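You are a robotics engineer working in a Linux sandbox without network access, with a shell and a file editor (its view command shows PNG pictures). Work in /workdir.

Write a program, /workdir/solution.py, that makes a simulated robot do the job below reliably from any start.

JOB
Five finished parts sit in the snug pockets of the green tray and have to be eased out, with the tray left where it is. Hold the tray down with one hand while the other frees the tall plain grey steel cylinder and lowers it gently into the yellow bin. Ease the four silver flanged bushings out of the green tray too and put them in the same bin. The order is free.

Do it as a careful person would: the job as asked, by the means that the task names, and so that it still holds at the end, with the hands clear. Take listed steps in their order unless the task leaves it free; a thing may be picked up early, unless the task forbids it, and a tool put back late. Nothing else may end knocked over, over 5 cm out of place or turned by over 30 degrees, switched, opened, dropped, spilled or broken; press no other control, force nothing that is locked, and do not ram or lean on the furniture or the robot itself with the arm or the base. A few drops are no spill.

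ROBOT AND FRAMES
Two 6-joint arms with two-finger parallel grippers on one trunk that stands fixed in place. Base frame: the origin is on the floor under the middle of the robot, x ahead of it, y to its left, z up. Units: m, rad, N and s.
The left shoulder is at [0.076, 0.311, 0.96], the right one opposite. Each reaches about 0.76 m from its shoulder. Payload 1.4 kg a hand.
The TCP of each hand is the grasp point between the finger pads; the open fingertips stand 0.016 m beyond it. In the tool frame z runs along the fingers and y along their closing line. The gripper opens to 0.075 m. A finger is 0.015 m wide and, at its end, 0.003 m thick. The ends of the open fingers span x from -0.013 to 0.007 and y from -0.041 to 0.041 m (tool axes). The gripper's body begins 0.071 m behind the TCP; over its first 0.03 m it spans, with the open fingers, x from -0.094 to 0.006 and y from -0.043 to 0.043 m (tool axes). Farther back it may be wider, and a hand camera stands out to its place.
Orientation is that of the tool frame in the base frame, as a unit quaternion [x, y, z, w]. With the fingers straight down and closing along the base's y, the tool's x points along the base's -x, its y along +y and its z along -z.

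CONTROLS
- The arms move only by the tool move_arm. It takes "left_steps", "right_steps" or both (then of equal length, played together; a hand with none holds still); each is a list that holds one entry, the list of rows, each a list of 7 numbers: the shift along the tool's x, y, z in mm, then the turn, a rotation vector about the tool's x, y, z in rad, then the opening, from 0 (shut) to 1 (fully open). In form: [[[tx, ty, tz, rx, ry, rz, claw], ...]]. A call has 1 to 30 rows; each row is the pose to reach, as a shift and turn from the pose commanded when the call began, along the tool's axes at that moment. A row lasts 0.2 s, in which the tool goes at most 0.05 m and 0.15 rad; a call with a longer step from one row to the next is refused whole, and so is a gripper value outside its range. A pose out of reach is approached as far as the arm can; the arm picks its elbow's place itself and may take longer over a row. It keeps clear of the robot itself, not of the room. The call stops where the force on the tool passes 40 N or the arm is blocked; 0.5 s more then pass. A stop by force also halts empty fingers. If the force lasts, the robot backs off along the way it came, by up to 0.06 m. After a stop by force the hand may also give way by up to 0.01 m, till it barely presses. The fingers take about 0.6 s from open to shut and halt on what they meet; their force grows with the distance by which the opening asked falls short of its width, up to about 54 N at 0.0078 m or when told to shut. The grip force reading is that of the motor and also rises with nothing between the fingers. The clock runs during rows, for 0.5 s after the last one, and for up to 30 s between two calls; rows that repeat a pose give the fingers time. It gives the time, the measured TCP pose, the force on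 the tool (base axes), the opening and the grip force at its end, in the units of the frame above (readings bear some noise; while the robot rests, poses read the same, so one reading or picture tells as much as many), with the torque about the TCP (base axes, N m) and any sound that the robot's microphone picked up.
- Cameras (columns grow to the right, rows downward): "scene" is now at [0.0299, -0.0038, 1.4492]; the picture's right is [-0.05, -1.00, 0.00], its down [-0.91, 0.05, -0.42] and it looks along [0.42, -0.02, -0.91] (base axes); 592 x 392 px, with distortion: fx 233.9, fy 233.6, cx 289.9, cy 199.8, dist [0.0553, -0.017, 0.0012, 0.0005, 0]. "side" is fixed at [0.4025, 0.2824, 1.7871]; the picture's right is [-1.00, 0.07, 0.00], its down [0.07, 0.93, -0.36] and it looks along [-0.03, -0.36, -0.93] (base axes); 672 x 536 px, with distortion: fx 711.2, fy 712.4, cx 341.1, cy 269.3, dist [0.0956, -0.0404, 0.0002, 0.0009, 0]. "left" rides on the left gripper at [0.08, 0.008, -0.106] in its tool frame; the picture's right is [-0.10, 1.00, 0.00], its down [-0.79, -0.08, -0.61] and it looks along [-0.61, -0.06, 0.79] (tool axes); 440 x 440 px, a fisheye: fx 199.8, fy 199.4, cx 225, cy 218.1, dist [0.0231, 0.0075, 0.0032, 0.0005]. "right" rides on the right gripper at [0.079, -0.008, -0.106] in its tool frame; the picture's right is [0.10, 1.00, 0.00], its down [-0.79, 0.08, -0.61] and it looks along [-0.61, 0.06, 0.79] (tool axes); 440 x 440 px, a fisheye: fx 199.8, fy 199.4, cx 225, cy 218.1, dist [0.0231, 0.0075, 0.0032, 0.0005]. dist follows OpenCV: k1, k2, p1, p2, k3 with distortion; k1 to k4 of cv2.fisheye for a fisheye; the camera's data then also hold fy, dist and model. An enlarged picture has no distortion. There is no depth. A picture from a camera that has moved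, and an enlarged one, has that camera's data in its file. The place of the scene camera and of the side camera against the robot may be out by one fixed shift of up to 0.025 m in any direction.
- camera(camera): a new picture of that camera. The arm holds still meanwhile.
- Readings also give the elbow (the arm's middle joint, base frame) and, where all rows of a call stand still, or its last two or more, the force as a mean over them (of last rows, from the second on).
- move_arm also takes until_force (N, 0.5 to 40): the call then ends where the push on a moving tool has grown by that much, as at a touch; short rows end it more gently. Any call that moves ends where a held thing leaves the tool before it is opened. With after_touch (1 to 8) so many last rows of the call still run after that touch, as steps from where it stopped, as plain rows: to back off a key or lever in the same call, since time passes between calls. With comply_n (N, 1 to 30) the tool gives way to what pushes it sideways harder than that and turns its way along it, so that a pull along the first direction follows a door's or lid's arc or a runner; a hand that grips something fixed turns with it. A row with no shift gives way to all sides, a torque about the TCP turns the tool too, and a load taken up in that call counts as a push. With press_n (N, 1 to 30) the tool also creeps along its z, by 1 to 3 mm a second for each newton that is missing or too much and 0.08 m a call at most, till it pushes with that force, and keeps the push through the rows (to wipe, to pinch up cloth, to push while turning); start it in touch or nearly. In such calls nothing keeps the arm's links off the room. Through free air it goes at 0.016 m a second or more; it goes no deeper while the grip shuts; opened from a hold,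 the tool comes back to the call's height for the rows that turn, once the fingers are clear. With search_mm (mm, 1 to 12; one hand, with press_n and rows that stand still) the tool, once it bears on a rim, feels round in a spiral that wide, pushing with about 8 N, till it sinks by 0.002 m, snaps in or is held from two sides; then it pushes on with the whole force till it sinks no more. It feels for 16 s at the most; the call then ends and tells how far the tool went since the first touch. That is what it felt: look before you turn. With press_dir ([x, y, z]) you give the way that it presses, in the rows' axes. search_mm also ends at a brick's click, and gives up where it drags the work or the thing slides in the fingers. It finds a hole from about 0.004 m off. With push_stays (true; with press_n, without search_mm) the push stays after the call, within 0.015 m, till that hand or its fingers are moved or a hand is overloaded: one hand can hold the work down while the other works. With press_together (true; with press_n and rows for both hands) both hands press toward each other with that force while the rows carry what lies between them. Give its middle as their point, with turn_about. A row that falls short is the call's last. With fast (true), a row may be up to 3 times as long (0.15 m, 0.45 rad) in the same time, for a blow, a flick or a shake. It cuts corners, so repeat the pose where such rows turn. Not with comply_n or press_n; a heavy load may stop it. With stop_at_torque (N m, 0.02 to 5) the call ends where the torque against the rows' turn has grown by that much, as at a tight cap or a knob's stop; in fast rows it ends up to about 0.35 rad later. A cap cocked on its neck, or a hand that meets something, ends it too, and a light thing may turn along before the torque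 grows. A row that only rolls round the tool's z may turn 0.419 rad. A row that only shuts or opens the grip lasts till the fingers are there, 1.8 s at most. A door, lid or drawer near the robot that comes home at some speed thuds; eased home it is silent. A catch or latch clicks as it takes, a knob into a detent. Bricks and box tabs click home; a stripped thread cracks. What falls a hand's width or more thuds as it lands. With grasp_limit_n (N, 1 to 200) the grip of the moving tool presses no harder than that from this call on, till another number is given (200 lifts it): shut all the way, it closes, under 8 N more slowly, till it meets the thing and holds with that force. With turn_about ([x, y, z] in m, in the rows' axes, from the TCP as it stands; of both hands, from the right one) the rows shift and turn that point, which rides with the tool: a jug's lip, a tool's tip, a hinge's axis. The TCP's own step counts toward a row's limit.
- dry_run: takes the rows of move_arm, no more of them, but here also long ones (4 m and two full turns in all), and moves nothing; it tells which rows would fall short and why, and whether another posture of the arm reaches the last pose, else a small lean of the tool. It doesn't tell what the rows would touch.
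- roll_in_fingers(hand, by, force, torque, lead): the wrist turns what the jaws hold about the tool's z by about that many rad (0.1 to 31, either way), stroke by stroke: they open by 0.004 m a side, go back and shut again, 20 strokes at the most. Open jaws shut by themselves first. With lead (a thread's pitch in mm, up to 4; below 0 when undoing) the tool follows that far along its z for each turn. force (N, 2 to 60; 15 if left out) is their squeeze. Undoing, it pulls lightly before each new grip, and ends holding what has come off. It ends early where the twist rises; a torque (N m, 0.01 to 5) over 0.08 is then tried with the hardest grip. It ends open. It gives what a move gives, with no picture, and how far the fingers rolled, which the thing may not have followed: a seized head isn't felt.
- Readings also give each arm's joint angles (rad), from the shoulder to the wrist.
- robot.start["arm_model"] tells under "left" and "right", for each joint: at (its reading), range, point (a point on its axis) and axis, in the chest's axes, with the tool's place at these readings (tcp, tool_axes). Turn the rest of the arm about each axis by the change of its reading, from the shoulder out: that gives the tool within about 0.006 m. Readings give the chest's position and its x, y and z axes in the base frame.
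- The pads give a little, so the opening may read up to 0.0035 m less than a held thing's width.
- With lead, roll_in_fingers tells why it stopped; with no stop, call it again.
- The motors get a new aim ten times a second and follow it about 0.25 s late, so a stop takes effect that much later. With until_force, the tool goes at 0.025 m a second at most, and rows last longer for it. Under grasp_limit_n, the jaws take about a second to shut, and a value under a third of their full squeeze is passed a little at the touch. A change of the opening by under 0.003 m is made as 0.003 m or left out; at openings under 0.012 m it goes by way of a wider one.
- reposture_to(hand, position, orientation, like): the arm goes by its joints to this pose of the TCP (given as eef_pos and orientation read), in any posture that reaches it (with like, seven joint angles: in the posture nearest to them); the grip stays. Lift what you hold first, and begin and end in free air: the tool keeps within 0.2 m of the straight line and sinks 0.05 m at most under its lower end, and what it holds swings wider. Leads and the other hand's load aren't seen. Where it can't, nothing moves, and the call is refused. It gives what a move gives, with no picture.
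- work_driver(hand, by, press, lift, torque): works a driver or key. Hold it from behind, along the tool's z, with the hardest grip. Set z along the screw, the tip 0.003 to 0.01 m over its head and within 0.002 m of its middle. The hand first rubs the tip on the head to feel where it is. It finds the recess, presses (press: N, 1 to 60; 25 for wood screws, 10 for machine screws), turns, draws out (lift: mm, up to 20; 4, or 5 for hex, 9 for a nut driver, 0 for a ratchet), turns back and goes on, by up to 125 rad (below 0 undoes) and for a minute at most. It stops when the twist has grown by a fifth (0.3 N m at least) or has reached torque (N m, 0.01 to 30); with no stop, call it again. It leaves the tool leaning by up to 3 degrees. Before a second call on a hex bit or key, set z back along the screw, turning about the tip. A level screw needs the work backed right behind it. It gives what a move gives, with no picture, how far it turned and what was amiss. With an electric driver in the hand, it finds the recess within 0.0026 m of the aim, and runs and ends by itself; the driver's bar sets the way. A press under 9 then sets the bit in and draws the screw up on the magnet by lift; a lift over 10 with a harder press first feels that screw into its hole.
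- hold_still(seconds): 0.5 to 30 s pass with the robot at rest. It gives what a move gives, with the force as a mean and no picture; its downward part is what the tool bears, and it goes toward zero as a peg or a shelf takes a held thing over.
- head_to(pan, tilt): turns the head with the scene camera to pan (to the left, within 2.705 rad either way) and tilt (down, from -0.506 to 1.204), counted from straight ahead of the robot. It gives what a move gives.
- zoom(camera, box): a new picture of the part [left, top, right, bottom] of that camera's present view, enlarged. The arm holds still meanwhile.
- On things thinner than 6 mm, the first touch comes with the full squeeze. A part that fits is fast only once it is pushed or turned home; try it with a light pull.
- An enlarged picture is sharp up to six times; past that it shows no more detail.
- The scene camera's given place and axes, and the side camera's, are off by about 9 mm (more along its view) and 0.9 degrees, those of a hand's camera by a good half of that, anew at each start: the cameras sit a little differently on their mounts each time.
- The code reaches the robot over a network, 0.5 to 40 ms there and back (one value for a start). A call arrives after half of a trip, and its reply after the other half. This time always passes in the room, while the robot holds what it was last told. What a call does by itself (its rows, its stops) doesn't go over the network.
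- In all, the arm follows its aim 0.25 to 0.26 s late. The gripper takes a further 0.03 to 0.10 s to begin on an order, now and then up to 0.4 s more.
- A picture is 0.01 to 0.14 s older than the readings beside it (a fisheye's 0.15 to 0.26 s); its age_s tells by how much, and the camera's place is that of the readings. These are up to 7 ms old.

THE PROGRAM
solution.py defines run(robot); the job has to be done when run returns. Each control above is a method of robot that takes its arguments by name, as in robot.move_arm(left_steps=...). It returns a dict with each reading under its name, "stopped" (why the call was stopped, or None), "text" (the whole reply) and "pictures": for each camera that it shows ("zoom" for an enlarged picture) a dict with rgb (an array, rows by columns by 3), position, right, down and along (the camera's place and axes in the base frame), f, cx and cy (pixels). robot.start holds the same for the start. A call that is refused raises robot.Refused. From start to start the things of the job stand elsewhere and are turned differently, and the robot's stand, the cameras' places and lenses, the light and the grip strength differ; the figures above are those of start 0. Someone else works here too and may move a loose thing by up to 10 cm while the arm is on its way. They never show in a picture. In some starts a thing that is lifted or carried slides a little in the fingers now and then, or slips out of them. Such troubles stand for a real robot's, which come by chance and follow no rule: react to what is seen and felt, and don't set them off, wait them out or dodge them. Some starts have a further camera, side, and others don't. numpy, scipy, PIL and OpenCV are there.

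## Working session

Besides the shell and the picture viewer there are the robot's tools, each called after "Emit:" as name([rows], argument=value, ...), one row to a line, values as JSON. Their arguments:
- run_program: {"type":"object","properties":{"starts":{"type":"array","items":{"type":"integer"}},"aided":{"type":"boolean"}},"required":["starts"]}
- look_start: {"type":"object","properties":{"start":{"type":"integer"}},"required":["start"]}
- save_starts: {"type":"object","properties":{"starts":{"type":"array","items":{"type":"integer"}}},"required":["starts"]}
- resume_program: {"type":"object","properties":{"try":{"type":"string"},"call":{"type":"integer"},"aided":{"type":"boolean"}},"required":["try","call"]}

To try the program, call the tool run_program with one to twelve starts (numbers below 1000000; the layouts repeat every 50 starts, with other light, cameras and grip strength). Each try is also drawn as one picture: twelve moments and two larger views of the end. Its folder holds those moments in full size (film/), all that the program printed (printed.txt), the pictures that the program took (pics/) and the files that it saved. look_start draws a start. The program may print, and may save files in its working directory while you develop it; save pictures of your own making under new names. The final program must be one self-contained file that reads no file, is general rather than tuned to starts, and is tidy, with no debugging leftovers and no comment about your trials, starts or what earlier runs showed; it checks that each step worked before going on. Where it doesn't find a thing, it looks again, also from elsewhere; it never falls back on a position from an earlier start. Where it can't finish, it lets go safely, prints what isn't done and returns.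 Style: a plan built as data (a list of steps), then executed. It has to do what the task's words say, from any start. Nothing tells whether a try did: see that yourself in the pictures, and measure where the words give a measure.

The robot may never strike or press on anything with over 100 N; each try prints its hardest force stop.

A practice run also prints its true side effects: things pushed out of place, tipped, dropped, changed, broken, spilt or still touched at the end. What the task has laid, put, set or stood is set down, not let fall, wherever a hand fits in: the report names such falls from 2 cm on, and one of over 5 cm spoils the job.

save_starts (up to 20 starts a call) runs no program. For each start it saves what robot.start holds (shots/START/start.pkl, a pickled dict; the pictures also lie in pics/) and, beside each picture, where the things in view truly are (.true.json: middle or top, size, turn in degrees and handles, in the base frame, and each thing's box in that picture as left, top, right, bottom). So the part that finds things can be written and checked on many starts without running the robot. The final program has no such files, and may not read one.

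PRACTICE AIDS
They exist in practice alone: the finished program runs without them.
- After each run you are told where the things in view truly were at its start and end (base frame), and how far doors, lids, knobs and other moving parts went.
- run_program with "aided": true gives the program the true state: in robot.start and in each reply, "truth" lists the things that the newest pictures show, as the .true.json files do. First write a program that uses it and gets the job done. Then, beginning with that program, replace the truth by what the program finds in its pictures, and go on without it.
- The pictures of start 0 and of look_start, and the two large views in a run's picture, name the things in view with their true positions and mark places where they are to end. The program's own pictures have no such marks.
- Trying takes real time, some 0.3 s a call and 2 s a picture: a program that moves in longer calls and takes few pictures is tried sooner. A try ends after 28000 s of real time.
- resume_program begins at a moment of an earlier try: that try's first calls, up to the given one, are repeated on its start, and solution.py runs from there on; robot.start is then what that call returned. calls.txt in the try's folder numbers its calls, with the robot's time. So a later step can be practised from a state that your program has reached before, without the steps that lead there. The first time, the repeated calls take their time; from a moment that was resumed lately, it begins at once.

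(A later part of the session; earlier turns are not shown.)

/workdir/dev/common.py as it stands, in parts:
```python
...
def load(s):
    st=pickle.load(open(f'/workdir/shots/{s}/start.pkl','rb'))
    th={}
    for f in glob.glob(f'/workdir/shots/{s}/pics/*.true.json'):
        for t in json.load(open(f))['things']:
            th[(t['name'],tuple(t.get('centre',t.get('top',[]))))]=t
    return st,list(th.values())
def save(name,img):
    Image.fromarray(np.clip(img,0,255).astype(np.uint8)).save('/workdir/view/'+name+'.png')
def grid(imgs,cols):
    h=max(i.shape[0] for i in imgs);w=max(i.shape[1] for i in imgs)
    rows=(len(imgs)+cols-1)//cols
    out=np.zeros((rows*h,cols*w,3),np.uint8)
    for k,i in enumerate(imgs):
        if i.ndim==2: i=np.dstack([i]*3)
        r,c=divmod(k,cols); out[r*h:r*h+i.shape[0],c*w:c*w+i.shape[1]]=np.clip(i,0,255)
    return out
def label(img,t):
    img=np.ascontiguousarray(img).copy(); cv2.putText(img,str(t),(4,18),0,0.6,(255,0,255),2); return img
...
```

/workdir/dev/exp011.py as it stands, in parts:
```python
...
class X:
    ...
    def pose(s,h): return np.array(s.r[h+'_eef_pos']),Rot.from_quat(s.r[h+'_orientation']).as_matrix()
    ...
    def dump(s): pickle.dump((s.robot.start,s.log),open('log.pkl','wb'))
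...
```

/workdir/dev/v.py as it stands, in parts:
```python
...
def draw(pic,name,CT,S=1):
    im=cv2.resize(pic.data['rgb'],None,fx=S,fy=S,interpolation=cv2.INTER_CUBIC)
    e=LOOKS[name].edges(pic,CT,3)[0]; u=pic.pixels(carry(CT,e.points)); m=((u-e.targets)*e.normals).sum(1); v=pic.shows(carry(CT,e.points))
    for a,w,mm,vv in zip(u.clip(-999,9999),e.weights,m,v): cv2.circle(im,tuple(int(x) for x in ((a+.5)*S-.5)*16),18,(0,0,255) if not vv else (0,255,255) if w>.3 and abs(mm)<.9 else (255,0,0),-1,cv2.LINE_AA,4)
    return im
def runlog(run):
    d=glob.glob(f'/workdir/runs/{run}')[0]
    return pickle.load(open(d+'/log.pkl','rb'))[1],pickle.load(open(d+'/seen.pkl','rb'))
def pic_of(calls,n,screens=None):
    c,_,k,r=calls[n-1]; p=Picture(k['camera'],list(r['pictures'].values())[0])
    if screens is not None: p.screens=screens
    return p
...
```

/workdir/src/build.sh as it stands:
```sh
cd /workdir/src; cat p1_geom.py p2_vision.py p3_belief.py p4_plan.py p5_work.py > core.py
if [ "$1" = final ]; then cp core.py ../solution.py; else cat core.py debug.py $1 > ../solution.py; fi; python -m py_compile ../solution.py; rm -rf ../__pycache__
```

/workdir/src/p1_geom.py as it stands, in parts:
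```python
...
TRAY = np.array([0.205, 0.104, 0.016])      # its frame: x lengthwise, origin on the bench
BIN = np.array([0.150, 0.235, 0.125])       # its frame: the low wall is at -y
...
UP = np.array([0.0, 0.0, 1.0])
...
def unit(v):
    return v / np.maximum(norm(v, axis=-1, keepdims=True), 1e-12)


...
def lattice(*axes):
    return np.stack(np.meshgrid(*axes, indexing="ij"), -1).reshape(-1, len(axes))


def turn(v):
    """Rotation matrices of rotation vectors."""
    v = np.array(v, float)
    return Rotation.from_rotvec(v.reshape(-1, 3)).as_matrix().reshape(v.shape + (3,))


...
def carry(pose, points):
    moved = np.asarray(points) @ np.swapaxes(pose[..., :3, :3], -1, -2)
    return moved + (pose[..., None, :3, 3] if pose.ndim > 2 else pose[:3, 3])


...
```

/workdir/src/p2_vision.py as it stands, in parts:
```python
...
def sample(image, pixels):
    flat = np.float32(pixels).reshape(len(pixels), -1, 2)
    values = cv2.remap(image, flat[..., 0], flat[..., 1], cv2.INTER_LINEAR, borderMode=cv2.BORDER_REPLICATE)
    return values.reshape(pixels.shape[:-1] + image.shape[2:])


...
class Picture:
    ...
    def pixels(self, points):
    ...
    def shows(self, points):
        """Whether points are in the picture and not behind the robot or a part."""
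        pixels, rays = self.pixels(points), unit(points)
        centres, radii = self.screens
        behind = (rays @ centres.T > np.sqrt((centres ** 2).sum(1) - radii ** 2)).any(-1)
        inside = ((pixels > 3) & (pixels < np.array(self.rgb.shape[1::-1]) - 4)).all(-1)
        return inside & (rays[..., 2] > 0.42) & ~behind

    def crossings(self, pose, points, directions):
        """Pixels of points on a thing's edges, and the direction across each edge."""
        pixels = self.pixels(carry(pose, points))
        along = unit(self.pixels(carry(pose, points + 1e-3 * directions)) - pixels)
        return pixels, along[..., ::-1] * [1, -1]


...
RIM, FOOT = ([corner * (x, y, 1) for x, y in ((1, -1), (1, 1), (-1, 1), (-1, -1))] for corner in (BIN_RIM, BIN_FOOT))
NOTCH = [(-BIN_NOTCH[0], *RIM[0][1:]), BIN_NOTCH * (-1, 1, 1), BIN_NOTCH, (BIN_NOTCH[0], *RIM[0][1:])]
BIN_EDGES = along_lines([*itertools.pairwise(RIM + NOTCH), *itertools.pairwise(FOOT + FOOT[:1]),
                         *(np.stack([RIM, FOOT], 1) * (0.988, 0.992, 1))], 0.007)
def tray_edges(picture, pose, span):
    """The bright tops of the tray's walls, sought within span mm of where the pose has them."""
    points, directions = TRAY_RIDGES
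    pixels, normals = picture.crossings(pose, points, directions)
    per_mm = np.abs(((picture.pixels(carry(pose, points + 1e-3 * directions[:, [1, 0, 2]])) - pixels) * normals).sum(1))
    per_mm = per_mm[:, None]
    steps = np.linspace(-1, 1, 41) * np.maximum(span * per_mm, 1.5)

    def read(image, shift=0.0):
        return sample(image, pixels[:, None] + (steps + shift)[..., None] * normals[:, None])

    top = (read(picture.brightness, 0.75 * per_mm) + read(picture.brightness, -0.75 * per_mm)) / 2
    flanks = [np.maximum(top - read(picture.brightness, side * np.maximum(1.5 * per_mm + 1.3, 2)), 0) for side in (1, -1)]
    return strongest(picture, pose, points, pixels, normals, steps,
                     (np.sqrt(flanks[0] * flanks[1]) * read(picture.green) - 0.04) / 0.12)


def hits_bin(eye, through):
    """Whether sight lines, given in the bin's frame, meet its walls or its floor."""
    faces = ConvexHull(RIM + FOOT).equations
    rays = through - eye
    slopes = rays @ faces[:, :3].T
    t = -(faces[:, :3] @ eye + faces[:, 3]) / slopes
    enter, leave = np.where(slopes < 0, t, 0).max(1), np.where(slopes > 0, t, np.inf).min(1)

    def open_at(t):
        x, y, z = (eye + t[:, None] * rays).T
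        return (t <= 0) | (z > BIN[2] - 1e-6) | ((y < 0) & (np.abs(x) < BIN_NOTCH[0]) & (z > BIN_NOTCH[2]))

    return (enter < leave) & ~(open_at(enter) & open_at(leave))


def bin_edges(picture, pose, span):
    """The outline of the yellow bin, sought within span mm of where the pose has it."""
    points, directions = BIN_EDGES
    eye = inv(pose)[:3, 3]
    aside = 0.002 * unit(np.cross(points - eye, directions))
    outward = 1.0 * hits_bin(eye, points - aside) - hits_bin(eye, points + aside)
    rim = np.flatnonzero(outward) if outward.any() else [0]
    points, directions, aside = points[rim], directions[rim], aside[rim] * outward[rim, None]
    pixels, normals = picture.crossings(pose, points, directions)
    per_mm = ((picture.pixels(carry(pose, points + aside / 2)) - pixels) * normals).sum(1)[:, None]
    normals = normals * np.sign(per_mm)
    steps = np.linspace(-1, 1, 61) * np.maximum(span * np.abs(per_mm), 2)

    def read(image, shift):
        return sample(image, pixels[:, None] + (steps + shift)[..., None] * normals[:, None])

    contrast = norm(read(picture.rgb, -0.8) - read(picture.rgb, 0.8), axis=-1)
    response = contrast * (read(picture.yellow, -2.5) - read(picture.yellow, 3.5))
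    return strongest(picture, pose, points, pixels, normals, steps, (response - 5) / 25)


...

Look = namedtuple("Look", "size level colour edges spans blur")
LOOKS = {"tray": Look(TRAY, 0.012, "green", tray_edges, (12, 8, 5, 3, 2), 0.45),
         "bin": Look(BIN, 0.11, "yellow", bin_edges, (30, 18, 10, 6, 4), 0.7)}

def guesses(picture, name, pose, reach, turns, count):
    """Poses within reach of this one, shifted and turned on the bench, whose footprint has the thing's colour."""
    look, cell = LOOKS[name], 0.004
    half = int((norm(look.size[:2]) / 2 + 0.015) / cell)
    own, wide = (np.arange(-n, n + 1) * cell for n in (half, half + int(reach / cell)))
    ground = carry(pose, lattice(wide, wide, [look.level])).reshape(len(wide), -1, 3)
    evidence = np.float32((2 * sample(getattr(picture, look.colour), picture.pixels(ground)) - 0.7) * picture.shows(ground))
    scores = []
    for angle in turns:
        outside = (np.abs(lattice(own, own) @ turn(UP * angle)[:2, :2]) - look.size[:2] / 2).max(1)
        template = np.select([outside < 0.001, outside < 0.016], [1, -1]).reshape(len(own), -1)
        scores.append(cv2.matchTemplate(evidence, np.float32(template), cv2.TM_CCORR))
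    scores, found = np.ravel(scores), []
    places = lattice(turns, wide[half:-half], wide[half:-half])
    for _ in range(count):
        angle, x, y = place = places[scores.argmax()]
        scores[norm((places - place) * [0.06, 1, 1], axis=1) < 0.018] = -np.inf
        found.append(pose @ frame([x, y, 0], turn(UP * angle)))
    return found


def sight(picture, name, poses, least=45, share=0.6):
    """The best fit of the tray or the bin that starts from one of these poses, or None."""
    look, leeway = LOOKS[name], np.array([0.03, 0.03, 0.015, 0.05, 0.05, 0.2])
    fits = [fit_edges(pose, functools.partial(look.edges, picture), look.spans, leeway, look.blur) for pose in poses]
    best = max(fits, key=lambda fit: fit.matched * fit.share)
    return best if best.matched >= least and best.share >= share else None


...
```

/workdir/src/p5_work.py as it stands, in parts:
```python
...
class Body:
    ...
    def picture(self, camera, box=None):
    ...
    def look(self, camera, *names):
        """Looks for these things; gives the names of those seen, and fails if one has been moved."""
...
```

View /workdir/view/a.png

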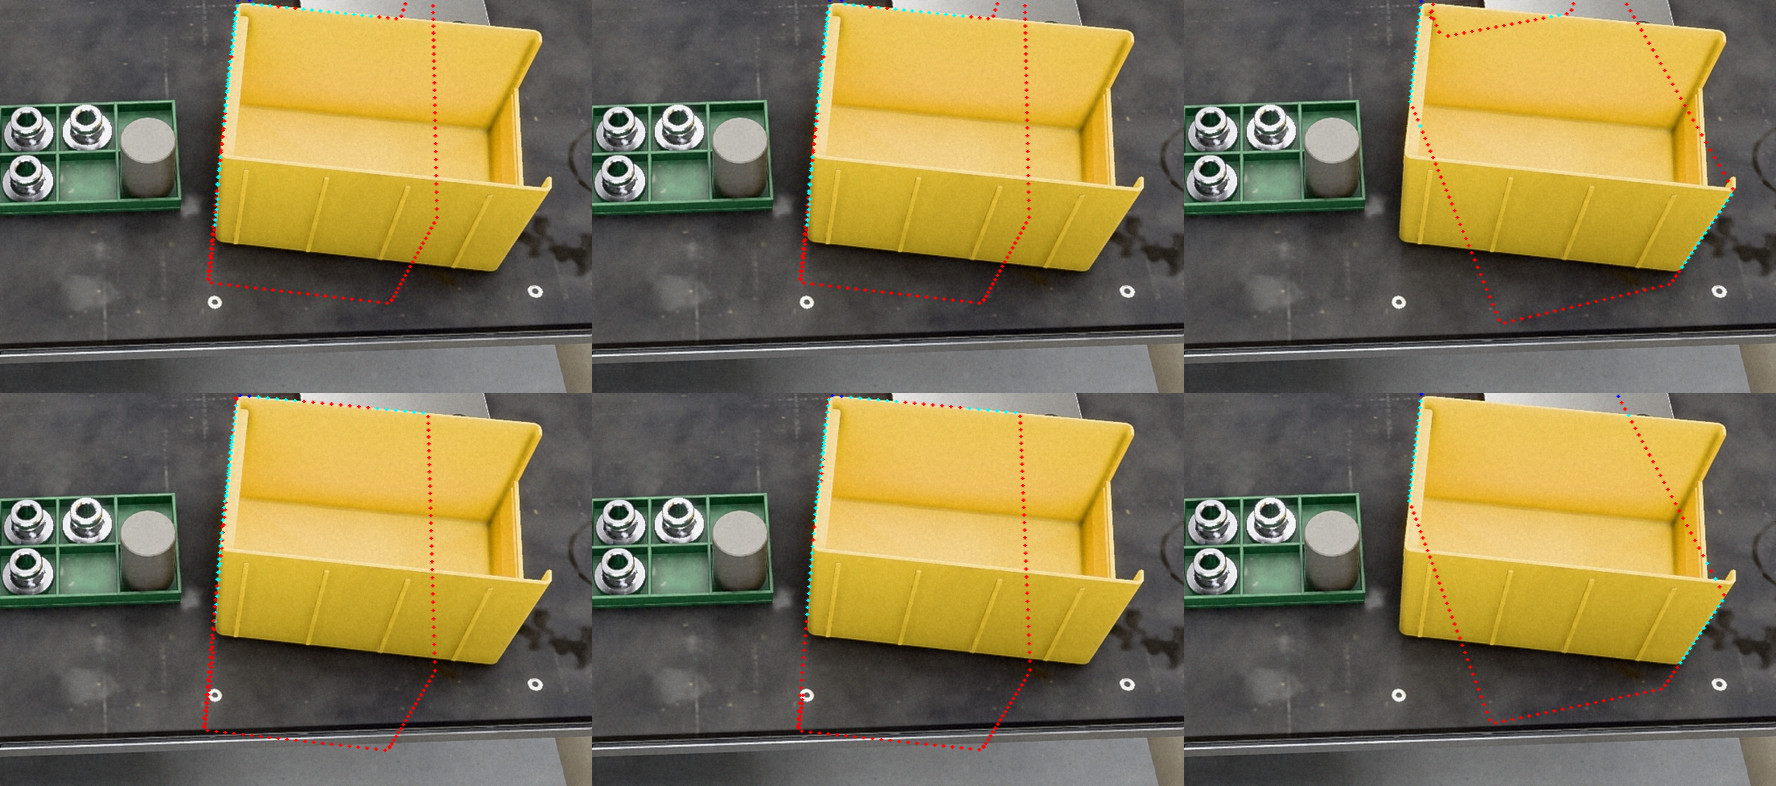

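```bash
cd /workdir/src; python - <<'E'
import re
s=open('p2_vision.py').read()
s=s.replace('''def hits_bin(eye, through):
    """Whether sight lines, given in the bin's frame, meet its walls or its floor."""
    faces = ConvexHull(RIM + FOOT).equations
    rays = through - eye
    slopes = rays @ faces[:, :3].T
    t = -(faces[:, :3] @ eye + faces[:, 3]) / slopes
''','''def hits_tray(_eye, through):
    return (np.abs(through[:, :2]) < TRAY[:2] / 2 + 0.001).all(1)


def hits_bin(eye, through):
    """Whether sight lines, given in the bin's frame, meet its walls or its floor."""
    rays = through - eye
    slopes = rays @ BIN_FACES[:, :3].T
    t = -(BIN_FACES[:, :3] @ eye + BIN_FACES[:, 3]) / slopes
''')
s=s.replace('''BIN_EDGES = along''','''BIN_FACES = ConvexHull(RIM + FOOT).equations
BIN_EDGES = along''')
a=s.index('def bin_edges'); b=s.index('    pixels, normals = picture.crossings(pose, points, directions)\n    per_mm = ((')
s=s[:a]+'''def bin_outline(pose):
    """Points and directions of the edges that bound the bin in a view, and a step of 1 mm outward at each."""
    points, directions = BIN_EDGES
    eye = inv(pose)[:3, 3]
    aside = 0.001 * unit(np.cross(points - eye, directions))
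    outward = 1.0 * hits_bin(eye, points - 2 * aside) - hits_bin(eye, points + 2 * aside)
    rim = np.flatnonzero(outward) if outward.any() else [0]
    return points[rim], directions[rim], aside[rim] * outward[rim, None]


def bin_missing(picture, pose):
    """Whether the colours on both sides of its outline show that the bin is not at this pose."""
    points, _, aside = bin_outline(pose)
    probes = np.vstack([points - 15 * aside, points + 15 * aside])
    shown = picture.shows(carry(pose, probes))
    wrong = (sample(picture.yellow, picture.pixels(carry(pose, probes))) > 0.5) != hits_bin(inv(pose)[:3, 3], probes)
    return (wrong & shown).sum() > 12 + 0.15 * shown.sum()


def bin_edges(picture, pose, span):
    """The outline of the yellow bin, sought within span mm of where the pose has it."""
    points, directions, aside = bin_outline(pose)
'''+s[b:]
s=s.replace('points + aside / 2))','points + aside))')
s=s.replace('''Look = namedtuple("Look", "size level colour edges spans blur")
LOOKS = {"tray": Look(TRAY, 0.012, "green", tray_edges, (12, 8, 5, 3, 2), 0.45),
         "bin": Look(BIN, 0.11, "yellow", bin_edges, (30, 18, 10, 6, 4), 0.7)}''','''Look = namedtuple("Look", "extent level colour hits edges spans blur")
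LOOKS = {"tray": Look(0.13, 0.012, "green", hits_tray, tray_edges, (12, 8, 5, 3, 2), 0.45),
         "bin": Look(0.22, 0.06, "yellow", hits_bin, bin_edges, (30, 18, 10, 6, 4), 0.7)}''')
s=s.replace("whose footprint has the thing's colour","whose silhouette has the thing's colour")
s=s.replace("half = int((norm(look.size[:2]) / 2 + 0.015) / cell)","half = int(look.extent / cell)")
s=s.replace('''        outside = (np.abs(lattice(own, own) @ turn(UP * angle)[:2, :2]) - look.size[:2] / 2).max(1)
        template = np.select([outside < 0.001, outside < 0.016], [1, -1]).reshape(len(own), -1)
        scores.append(cv2.matchTemplate(evidence, np.float32(template), cv2.TM_CCORR))
''','''        inside = look.hits(inv(pose)[:3, 3] @ turn(UP * angle), lattice(own, own, [look.level]) @ turn(UP * angle))
        inside = np.float32(inside).reshape(len(own), -1)
        scores.append(cv2.matchTemplate(evidence, 2 * inside - cv2.dilate(inside, np.ones((7, 7))), cv2.TM_CCORR))
''')
open('p2_vision.py','w').write(s)
E
bash build.sh; cd ../dev; cat > t5.py <<'E'
from v import *
k,n=int(sys.argv[1]),int(sys.argv[2]); out=[]
runs=sorted(glob.glob('/workdir/runs/017_*')+[f'/workdir/runs/018_start{i}' for i in (6,7,8,9)])
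for d in runs[k::n]:
    run=os.path.basename(d); calls,seen=runlog(run)
    for e in seen:
        p=pic_of(calls,e['call'],e['screens']); name=e['name']; ex=e['before']
        near=[ex]+guesses(p,name,ex,.03,np.radians([-5,0,5]),1); s=sight(p,name,near,0,0)
        firm=1000/np.sqrt(np.linalg.eigvalsh(inv(s.cover)[:2,:2])[0]); full=1000*np.sqrt(np.linalg.eigvalsh(s.cover[:3,:3])[-1])
        w=sh=0
        if name=='bin':
            points,_,aside=bin_outline(ex); probes=np.vstack([points-15*aside,points+15*aside]); shown=p.shows(carry(ex,probes))
            wrong=(sample(p.yellow,p.pixels(carry(ex,probes)))>.5)!=hits_bin(inv(ex)[:3,3],probes); w,sh=(wrong&shown).sum(),shown.sum()
        out.append((run,e['call'],p.camera,name,e['ok'],s.matched,s.share,firm,full,w,sh,norm(inv(ex)[:3,3])))
pickle.dump(out,open(f'/tmp/t5_{k}.pkl','wb'))
E
export OMP_NUM_THREADS=1; time (python t5.py 0 2 & python t5.py 1 2; wait); cat > t5r.py <<'E'
import pickle,numpy as np
o=pickle.load(open('/tmp/t5_0.pkl','rb'))+pickle.load(open('/tmp/t5_1.pkl','rb'))
np.set_printoptions(precision=2,suppress=True,linewidth=200)
for cam in (('scene',),('left','right')):
  for name in ('tray','bin'):
    r=[x for x in o if x[2] in cam and x[3]==name and x[0]!='018_start6']; A=np.array([x[5:] for x in r if x[4]],float)
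    print(cam,name,len(r),len(A)); 
    for j,t in enumerate(['matched','share','firm','full']): print('   ',t,np.percentile(A[:,j],[0,2,10,50,90,98,100]))
for x in o:
    if x[3]=='bin' and x[9]>6+.08*x[10]: print(x[:5],x[5],'%.2f firm %.1f full %.1f'%x[6:9],x[9:11], x[9]>12+.15*x[10])
E
python t5r.py
```

```text
('scene',) tray 235 227
    matched [ 31.    43.52 114.   160.   190.   197.   198.  ]
    share [0.72 0.81 0.88 0.95 0.99 1.   1.01]
    firm [0.39 0.39 0.4  0.42 0.45 0.55 0.77]
    full [ 2.34  2.4   2.52  3.35  4.7  10.51 25.42]
('scene',) bin 235 212
    matched [  2.    27.44  39.1  109.   148.9  156.   158.  ]
    share [0.03 0.71 0.8  0.93 0.98 1.   1.02]
    firm [  0.48   0.48   0.52   0.64   0.93   1.19 200.  ]
    full [  1.37   1.38   1.81   3.64 175.4  200.   200.  ]
('left', 'right') tray 175 164
    matched [ 47.    62.78  83.   125.5  163.   179.22 184.  ]
    share [0.6  0.62 0.73 0.92 0.97 0.99 1.  ]
    firm [0.33 0.34 0.36 0.41 0.61 0.86 1.81]
    full [0.38 0.4  0.44 0.7  2.03 3.1  7.03]
('left', 'right') bin 160 126
    matched [ 20.   21.5  35.   78.  128.  147.5 163. ]
    share [0.62 0.74 0.84 0.92 0.99 1.   1.  ]
    firm [ 0.41  0.41  0.43  0.69  4.6  43.02 52.9 ]
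    full [  0.55   0.58   0.66   1.38  16.93 178.62 199.66]
('017_start0', 95, 'right', 'bin', True) 99 0.97 firm 0.4 full 0.7 (np.int64(25), np.int64(199)) False
('017_start2', 43, 'scene', 'bin', True) 2 0.03 firm 200.0 full 200.0 (np.int64(79), np.int64(133)) True
('017_start2', 164, 'scene', 'bin', True) 36 0.80 firm 0.9 full 23.3 (np.int64(13), np.int64(83)) False
('017_start2', 166, 'scene', 'bin', False) 25 0.56 firm 1.2 full 39.9 (np.int64(26), np.int64(89)) True
('017_start2', 181, 'scene', 'bin', False) 24 0.53 firm 1.3 full 44.6 (np.int64(22), np.int64(86)) False
('018_start6', 29, 'right', 'bin', True) 153 0.96 firm 0.5 full 1.0 (np.int64(80), np.int64(309)) True
('018_start6', 51, 'scene', 'bin', False) 50 0.98 firm 0.8 full 178.2 (np.int64(77), np.int64(150)) True
('018_start6', 53, 'right', 'bin', True) 32 0.86 firm 3.8 full 18.2 (np.int64(73), np.int64(161)) True
('018_start6', 55, 'scene', 'bin', False) 26 0.49 firm 1.0 full 199.6 (np.int64(56), np.int64(113)) True
('018_start6', 59, 'scene', 'bin', False) 26 0.50 firm 1.0 full 199.7 (np.int64(54), np.int64(109)) True
('018_start6', 62, 'scene', 'bin', False) 8 0.19 firm 199.9 full 200.0 (np.int64(47), np.int64(102)) True
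('018_start6', 66, 'scene', 'bin', False) 35 0.80 firm 0.9 full 199.6 (np.int64(67), np.int64(118)) True
('018_start6', 68, 'right', 'bin', True) 72 0.92 firm 0.8 full 17.5 (np.int64(22), np.int64(192)) False
('018_start6', 69, 'scene', 'bin', False) 31 0.69 firm 1.0 full 199.7 (np.int64(47), np.int64(96)) True
('018_start6', 73, 'scene', 'bin', False) 33 0.72 firm 0.9 full 199.3 (np.int64(52), np.int64(99)) True
('018_start6', 77, 'scene', 'bin', False) 32 0.71 firm 0.9 full 199.4 (np.int64(52), np.int64(98)) True
('018_start6', 81, 'scene', 'bin', False) 35 0.73 firm 0.8 full 175.9 (np.int64(52), np.int64(98)) True
('018_start6', 85, 'scene', 'bin', False) 36 0.75 firm 0.8 full 175.6 (np.int64(52), np.int64(98)) True
('018_start6', 89, 'scene', 'bin', False) 32 0.68 firm 0.9 full 199.4 (np.int64(52), np.int64(100)) True
('018_start8', 170, 'scene', 'bin', False) 18 0.41 firm 2.2 full 33.9 (np.int64(18), np.int64(96)) False
('018_start8', 182, 'scene', 'bin', False) 19 0.43 firm 195.6 full 200.0 (np.int64(19), np.int64(94)) False
('017_start1', 242, 'right', 'bin', True) 35 1.00 firm 3.3 full 13.9 (np.int64(13), np.int64(80)) False
('017_start3', 39, 'scene', 'bin', False) 8 0.25 firm 2.8 full 31.7 (np.int64(15), np.int64(62)) False
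('017_start3', 51, 'scene', 'bin', False) 8 0.26 firm 2.7 full 30.5 (np.int64(15), np.int64(63)) False
('017_start3', 72, 'scene', 'bin', False) 13 0.39 firm 2.8 full 28.6 (np.int64(13), np.int64(64)) False
('017_start3', 84, 'scene', 'bin', False) 12 0.35 firm 199.8 full 200.0 (np.int64(14), np.int64(71)) False
('017_start3', 125, 'right', 'bin', False) 29 0.67 firm 7.9 full 38.8 (np.int64(17), np.int64(80)) False
('017_start3', 192, 'left', 'bin', True) 48 0.87 firm 5.4 full 13.3 (np.int64(17), np.int64(117)) False
('017_start3', 202, 'left', 'bin', True) 48 0.75 firm 5.1 full 17.1 (np.int64(25), np.int64(117)) False
('018_start7', 42, 'scene', 'bin', True) 54 0.70 firm 0.8 full 9.5 (np.int64(20), np.int64(131)) False
('018_start7', 51, 'scene', 'bin', True) 58 0.71 firm 0.7 full 9.0 (np.int64(24), np.int64(138)) False
('018_start7', 72, 'scene', 'bin', True) 46 0.94 firm 0.7 full 18.8 (np.int64(16), np.int64(104)) False
('018_start7', 74, 'scene', 'bin', True) 46 0.82 firm 0.7 full 199.2 (np.int64(16), np.int64(99)) False
('018_start7', 83, 'scene', 'bin', True) 46 0.81 firm 0.7 full 199.3 (np.int64(16), np.int64(99)) False
('018_start7', 141, 'scene', 'bin', True) 58 0.69 firm 0.7 full 8.7 (np.int64(27), np.int64(162)) False
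('018_start7', 151, 'scene', 'bin', True) 60 0.71 firm 0.7 full 8.3 (np.int64(30), np.int64(166)) False
('018_start7', 176, 'scene', 'bin', True) 62 0.84 firm 0.7 full 14.4 (np.int64(18), np.int64(139)) False
('018_start7', 185, 'scene', 'bin', True) 44 0.94 firm 0.7 full 177.9 (np.int64(17), np.int64(118)) False
('018_start7', 195, 'scene', 'bin', True) 40 0.85 firm 0.7 full 182.7 (np.int64(16), np.int64(119)) False
('018_start7', 238, 'right', 'bin', True) 86 0.95 firm 0.4 full 1.0 (np.int64(28), np.int64(177)) False
('018_start9', 51, 'scene', 'bin', False) 24 0.62 firm 0.9 full 200.0 (np.int64(13), np.int64(84)) False
('018_start9', 61, 'right', 'bin', True) 78 0.90 firm 0.5 full 0.6 (np.int64(35), np.int64(168)) False
('018_start9', 73, 'scene', 'bin', False) 21 0.43 firm 1.0 full 200.0 (np.int64(17), np.int64(91)) False
('018_start9', 85, 'scene', 'bin', False) 21 0.41 firm 1.0 full 200.0 (np.int64(21), np.int64(93)) False
('018_start9', 108, 'scene', 'bin', True) 45 0.68 firm 1.1 full 9.2 (np.int64(21), np.int64(135)) False
('018_start9', 119, 'scene', 'bin', True) 47 0.71 firm 1.1 full 7.7 (np.int64(20), np.int64(135)) False
('018_start9', 155, 'scene', 'bin', False) 22 0.39 firm 1.0 full 41.2 (np.int64(36), np.int64(129)) True
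('018_start9', 156, 'left', 'bin', False) 21 0.53 firm 6.3 full 19.0 (np.int64(14), np.int64(86)) False
('018_start9', 167, 'scene', 'bin', False) 22 0.38 firm 1.0 full 41.3 (np.int64(36), np.int64(129)) True
('018_start9', 207, 'right', 'bin', True) 91 0.99 firm 0.4 full 0.9 (np.int64(31), np.int64(182)) False
('018_start9', 233, 'scene', 'bin', False) 23 0.40 firm 1.1 full 40.4 (np.int64(36), np.int64(129)) True
('018_start9', 234, 'left', 'bin', True) 48 0.62 firm 4.7 full 7.7 (np.int64(22), np.int64(156)) False
('018_start9', 243, 'scene', 'bin', False) 23 0.40 firm 1.1 full 40.4 (np.int64(36), np.int64(129)) True
('018_start9', 244, 'left', 'bin', False) 41 0.60 firm 5.4 full 13.9 (np.int64(20), np.int64(149)) False
real	0m29.413s
user	0m55.410s
sys	0m0.561s
```

```bash
cd /workdir/dev; cat > q.py <<'E'
from v import *
ims=[]
for run,cs in (('018_start9',(155,61,234,244)),('018_start7',(151,)),('017_start2',(166,)),('017_start3',(39,202))):
    calls,seen=runlog(run)
    for e in seen:
        if e['call'] in cs and e['name']=='bin':
            p=pic_of(calls,e['call'],e['screens']); ex=e['before']; im=draw(p,'bin',ex)
            points,_,aside=bin_outline(ex); probes=np.vstack([points-15*aside,points+15*aside]); shown=p.shows(carry(ex,probes)); u=p.pixels(carry(ex,probes))
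            wrong=(sample(p.yellow,u)>.5)!=hits_bin(inv(ex)[:3,3],probes)
            for a in u[wrong&shown]: cv2.circle(im,tuple(int(x) for x in a),2,(255,0,255),-1)
            ims.append(label(im,f"{run[-6:]} {e['call']}"))
save('a',grid(ims,4))
E
python q.py
```

```text
(no output)
```

View /workdir/view/a.png

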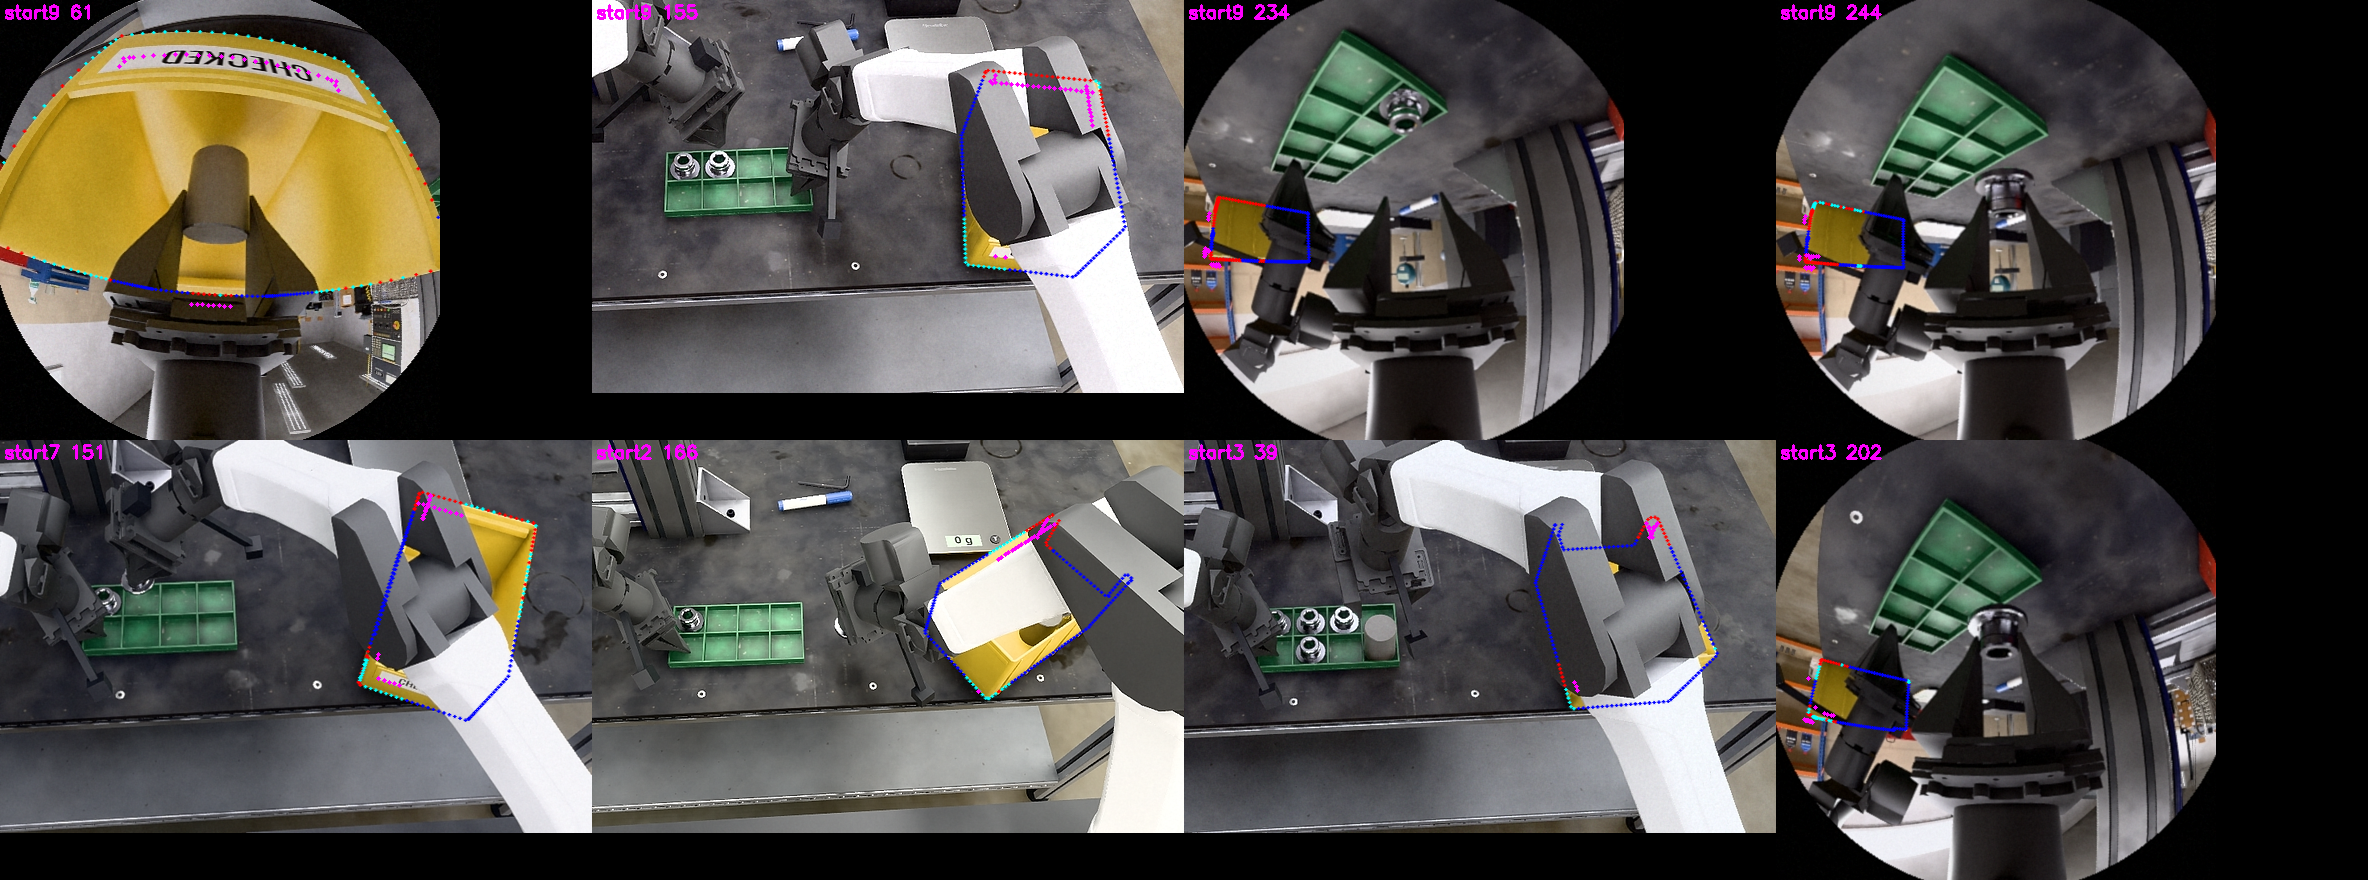

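```bash
cd /workdir; grep -h "!!" runs/017_*/dbg.txt runs/018_start{7,8,9}/dbg.txt | cut -c1-200 | sort | uniq | head; for r in runs/018_start{7,8,9}; do echo $r; grep TRUTH $r/dbg.txt | grep -v "None)$" | awk '{print $1,$3,$NF}' | tr '\n' ' '; echo; done; sed -n '/ROUTE steel/,/ROUTE flan/p' runs/018_start8/dbg.txt | cut -c1-170
```

```text
runs/018_start7
10 ('poc', 0) 10 ('ste', 0) 10 ('par', 0) 10 ('fla', 0) 10 ('fla', 0) 10 ('fla', 0) 10 ('fla', 0) 43 ('fla', 0) 43 ('fla', 0) 46 ('fla', 0) 55 ('poc', 0) 55 ('ste', 1) 55 ('fla', 0) 55 ('fla', 0) 55 ('fla', 0) 58 ('ste', 0) 60 ('ste', 0) 75 ('ste', 0) 75 ('fla', 0) 75 ('fla', 0) 75 ('fla', 0) 78 ('poc', 0) 78 ('fla', 0) 87 ('poc', 0) 87 ('fla', 0) 87 ('fla', 0) 87 ('fla', 1) 87 ('fla', 0) 90 ('fla', 1) 93 ('fla', 1) 106 ('fla', 0) 106 ('fla', 0) 106 ('fla', 0) 118 ('poc', 0) 118 ('fla', 1) 118 ('fla', 0) 123 ('fla', 11) 123 ('fla', 0) 126 ('fla', 10) 129 ('fla', 10) 142 ('fla', 0) 142 ('fla', 0) 142 ('fla', 0) 155 ('fla', 19) 158 ('fla', 20) 161 ('fla', 21) 177 ('poc', 0) 177 ('fla', 0) 177 ('fla', 0) 186 ('poc', 0) 189 ('poc', 0) 204 ('fla', 1) 207 ('fla', 1) 223 ('fla', 0) 235 ('fla', 10) 238 ('fla', 11) 240 ('fla', 11) 
runs/018_start8
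10 ('poc', 0) 10 ('ste', 0) 10 ('par', 0) 10 ('fla', 0) 10 ('fla', 0) 10 ('fla', 0) 10 ('fla', 0) 48 ('fla', 0) 51 ('fla', 0) 51 ('fla', 0) 51 ('fla', 0) 60 ('poc', 0) 60 ('ste', 0) 60 ('fla', 0) 60 ('fla', 0) 63 ('poc', 0) 63 ('ste', 0) 66 ('ste', 0) 82 ('ste', 0) 82 ('fla', 0) 82 ('fla', 0) 94 ('poc', 0) 94 ('fla', 0) 94 ('fla', 1) 94 ('fla', 0) 97 ('fla', 1) 100 ('poc', 0) 100 ('fla', 1) 100 ('fla', 0) 115 ('fla', 0) 115 ('fla', 0) 140 ('poc', 0) 140 ('fla', 11) 140 ('fla', 0) 140 ('fla', 0) 143 ('fla', 11) 146 ('fla', 11) 161 ('fla', 0) 171 ('poc', 0) 171 ('fla', 0) 171 ('fla', 0) 176 ('fla', 0) 183 ('fla', 1) 183 ('fla', 0) 188 ('fla', 20) 191 ('fla', 21) 194 ('fla', 21) 210 ('fla', 0) 219 ('fla', 0) 219 ('fla', 0) 237 ('fla', 1) 240 ('fla', 1) 257 ('fla', 0) 269 ('fla', 10) 272 ('fla', 9) 274 ('fla', 10) 
runs/018_start9
10 ('poc', 0) 10 ('ste', 0) 10 ('par', 0) 10 ('fla', 0) 10 ('fla', 0) 10 ('fla', 0) 10 ('fla', 0) 52 ('ste', 2) 52 ('fla', 0) 52 ('fla', 0) 56 ('ste', 1) 59 ('ste', 0) 59 ('fla', 0) 61 ('ste', 1) 74 ('ste', 0) 79 ('fla', 0) 86 ('fla', 2) 90 ('fla', 11) 93 ('fla', 11) 96 ('fla', 11) 109 ('fla', 0) 123 ('poc', 0) 123 ('fla', 10) 126 ('fla', 10) 129 ('fla', 11) 145 ('fla', 0) 168 ('fla', 1) 168 ('fla', 0) 169 ('fla', 1) 175 ('fla', 0) 178 ('fla', 0) 192 ('fla', 0) 204 ('fla', 11) 207 ('fla', 10) 210 ('fla', 10) 223 ('fla', 0) 235 ('fla', 0) 244 ('fla', 1) 251 ('fla', 1) 254 ('fla', 0) 272 ('fla', 0) 284 ('fla', 21) 287 ('fla', 21) 290 ('fla', 21) 
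 33 ROUTE steel cylinder tray | left tray [75.8 25.2  4. ] tilt 15 side -11 cost 2.3 | right tray [-75.8  25.2   4. ] tilt 20 side 0 cost 0.4 | right bin [-17.5  25.8   4
 35  travel left t 63.2 err [-2.   0.5 -0.9] gap 0.0
 36    learn scene tray True 145 0.94 news [ 1.7 -0.8 -2. ] left [ 1.2 -0.5 -2. ] thing [-0.  -0.1  0. ]
 36    learn scene bin True 152 0.96 news [-2.7  2.5  0.3] left [-2.8  2.5  0.3] thing [ 0.  0. -0.]
 37    learn left tray True 125 0.86 news [ 4.3 -0.4  3. ] left [ 0.2  0.  -0.1] thing [ 1.8 -1.  -0.6]
 38   slide left z 80.1 err [-1.6  0.1 -1. ] defl [ -5.  14. -18.  13.   7.  -6.] F [-3.1, 1.2, 1.4] gap 0.0
 39   slide left z 40.1 err [-1.9  0.2 -0.9] defl [-0. 13. -1.  1.  4. -5.] F [-1.1, 0.4, 2.4] gap 0.0
 40    learn left tray True 116 0.89 news [-0.   0.4 -0. ] left [ 0.   0.1 -0. ] thing [ 0.2 -0.1 -0.2]
 41   slide left z 40.1 err [ 0.3  1.1 -0.6] defl [ 1.  7. -0. -4.  4. -1.] F [-2.7, 0.2, 1.0] gap 0.0
 42   slide left z 20.1 err [-1.6 -0.7 -0.6] defl [-1. 11.  4. -5. -0.  5.] F [0.2, 0.6, 2.0] gap 0.0
 43   slide left z 19.1 err [-1.4  2.  -0. ] defl [ 0. 41.  6.  3. 16. -1.] F [-1.5, 0.3, 7.5] gap 0.0
 46  travel right t 80.0 err [-1.1 -0.8 -0.5] gap 0.0599
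 47    learn scene tray True 111 0.93 news [-3.6  1.8 -7. ] left [-3.9  1.9 -6.9] thing [-0. -0.  0.]
 47    learn scene bin True 32 0.97 news [ 0.3  0.6 -0.4] left [ 0.3  0.6 -0.4] thing [ 0.  0. -0.]
 48    TRUTH ('fla', (0.496, 0.176, 0.732), None, 0)
 48    learn right tray True 90 0.68 news [-5.2 -3.3 -2.7] left [-0.1 -0.3  0.1] thing [-0.7  0.2  0.1]
 49   slide right z 116.4 err [-1.6 -1.4 -4.8] defl [  6. -15.  -4.   3. -10.   6.] F [1.8, 1.6, -1.8] gap 0.0599
 50   slide right z 89.4 err [-0.8 -0.1  0.6] defl [ 4. 12.  8. -9. -7.  2.] F [-0.6, -0.6, 1.4] gap 0.0599
 51    TRUTH ('fla', (0.496, 0.125, 0.732), None, 0)
 51    TRUTH ('fla', (0.495, 0.074, 0.732), None, 0)
 51    TRUTH ('fla', (0.496, 0.175, 0.732), None, 0)
 51    learn right tray True 83 0.73 news [-0.3  0.3 -0.5] left [-0.1 -0.1 -0.2] thing [ 0.1  0.2 -0.1]
 52   slide right z 51.4 err [-0.4 -0.1  0.2] defl [ 2. 12.  7. -6. -9.  2.] F [-0.3, -0.4, 2.1] gap 0.0599
 54   slide right z 75.1 err [-1.5 -1.6 -5.4] defl [  1. -66. -33. -23.  -6.  -1.] F [-2.7, -2.4, -8.9] gap 0.0448
 55   slide right z 116.4 err [-0.9 -1.8 -5.5] defl [  1. -63. -39. -16.  -5.   0.] F [0.0, 0.3, -10.4] gap 0.0448
 56    learn scene tray True 114 0.95 news [-10.7   1.3  -5.2] left [-10.7   1.1  -5.1] thing [ 0.1 -0.1  0. ]
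 56    learn scene bin True 33 0.97 news [ 0.2  0.9 -0.5] left [ 0.2  0.9 -0.5] thing [-0.  0.  0.]
 58  travel right t 105.8 err [-2.4 -1.5 -0.3] gap 0.0448
 59    learn scene tray True 156 0.96 news [-7.6  1.9 -4. ] left [-7.7  1.8 -4. ] thing [ 0.1 -0.2  0. ]
 59    learn scene bin True 121 0.94 news [-1.5  3.6 -1.1] left [-1.5  3.3 -1. ] thing [-0.  0.  0.]
 60    TRUTH ('poc', (0.471, 0.1, 0.723), -90.0, 0)
 60    TRUTH ('ste', (0.39, -0.27, 0.895), None, 0)
 60    TRUTH ('fla', (0.446, 0.125, 0.732), None, 0)
 60    TRUTH ('fla', (0.496, 0.074, 0.732), None, 0)
 60    learn right bin True 136 0.94 news [2.8 1.1 1.8] left [ 0.2  0.5 -0.1] thing [ 0.6 -0.5 -0.3]
 61   slide right z 196.2 err [-1.6 -1.8  0.4] defl [ -1. -17. -27.  -1.  11.  -6.] F [-4.8, 0.5, -7.6] gap 0.0448
 62   slide right z 131.2 err [-1.1  0.1 -0.5] defl [  1. -18. -13.   4.  17.  -0.] F [1.6, -0.5, -4.5] gap 0.0448
 63    TRUTH ('poc', (0.471, 0.099, 0.723), -90.0, 0)
 63    TRUTH ('ste', (0.391, -0.272, 0.829), None, 0)
 63    learn right bin True 122 0.90 news [-1.1  2.6  0.1] left [ 0.   0.9 -0.2] thing [ 0.3 -0.2 -0.4]
 64   slide right z 131.2 err [-2.6 -0.7 -0.6] defl [  4. -18. -28.   8.  18.  -1.] F [-5.2, -0.4, -7.8] gap 0.0448
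 65   slide right z 76.2 err [-1.6 -0.6 -0.1] defl [  1. -18. -11.   2.  16.  -2.] F [-0.2, -1.2, -4.7] gap 0.0448
 66    TRUTH ('ste', (0.392, -0.271, 0.774), None, 0)
 66    learn right bin True 91 0.84 news [-0.2  0.7 -0.4] left [ 0.   0.3 -0.1] thing [ 0.2 -0.1 -0. ]
 67   slide right z 76.2 err [-0.9 -0.4 -0.5] defl [  4. -22. -20.  -0.  16.  -2.] F [-3.6, -0.2, -6.6] gap 0.0448
 68   slide right z 63.2 err [-1.6 -1.1  0.2] defl [  3. -18.  -8.  -2.  14.   5.] F [0.4, -0.1, -5.3] gap 0.0448
 69   slide right z 55.2 err [-1.9 -0.1  0.3] defl [  3. -17.  -9.  -1.  15.   5.] F [-0.3, -1.1, -5.3] gap 0.0448
 70   slide right z 51.2 err [-1.7 -0.8  0.5] defl [ -0. -15. -11.   3.  16.   4.] F [-0.1, -0.7, -5.2] gap 0.0448
 71   slide right z 47.2 err [-1.2  0.1  3.1] defl [  2.  -8. -15.  -4.  16.  -4.] F [-2.4, -1.2, -2.7] gap 0.0448
 72   slide right z 43.2 err [-0.6 -0.9  6.9] defl [ -1.   1.  -4. -17.  16.  -1.] F [-2.1, -0.4, -0.1] gap 0.0448
 73   slide right z 50.1 err [-0.5  0.1 -0. ] defl [-1.  1. -1. -0.  1. -1.] F [0.3, -0.2, 0.1] gap 0.0448
 75   slide right z 196.4 err [-0.6  0.6 -0.4] defl [ -2.  -9. -11.   7.   0.  -1.] F [-0.4, 0.6, -1.6] gap 0.0596
 76    learn scene tray True 158 0.98 news [-8.9  2.4 -5.2] left [-9.   2.3 -5.1] thing [ 0.  -0.1  0. ]
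 76    learn scene bin True 123 0.95 news [-1.6  2.8 -0.7] left [-1.5  2.7 -0.7] thing [ 0. -0.  0.]
 76 ROUTE flanged bushing tray | left tray [75.8 25.2  4. ] tilt 15 side -11 cost 0.4 | right tray [-25.2 -25.2   4. ] tilt 40 side 0 cost 2.6 | right bin [  0.  -77.5   
```

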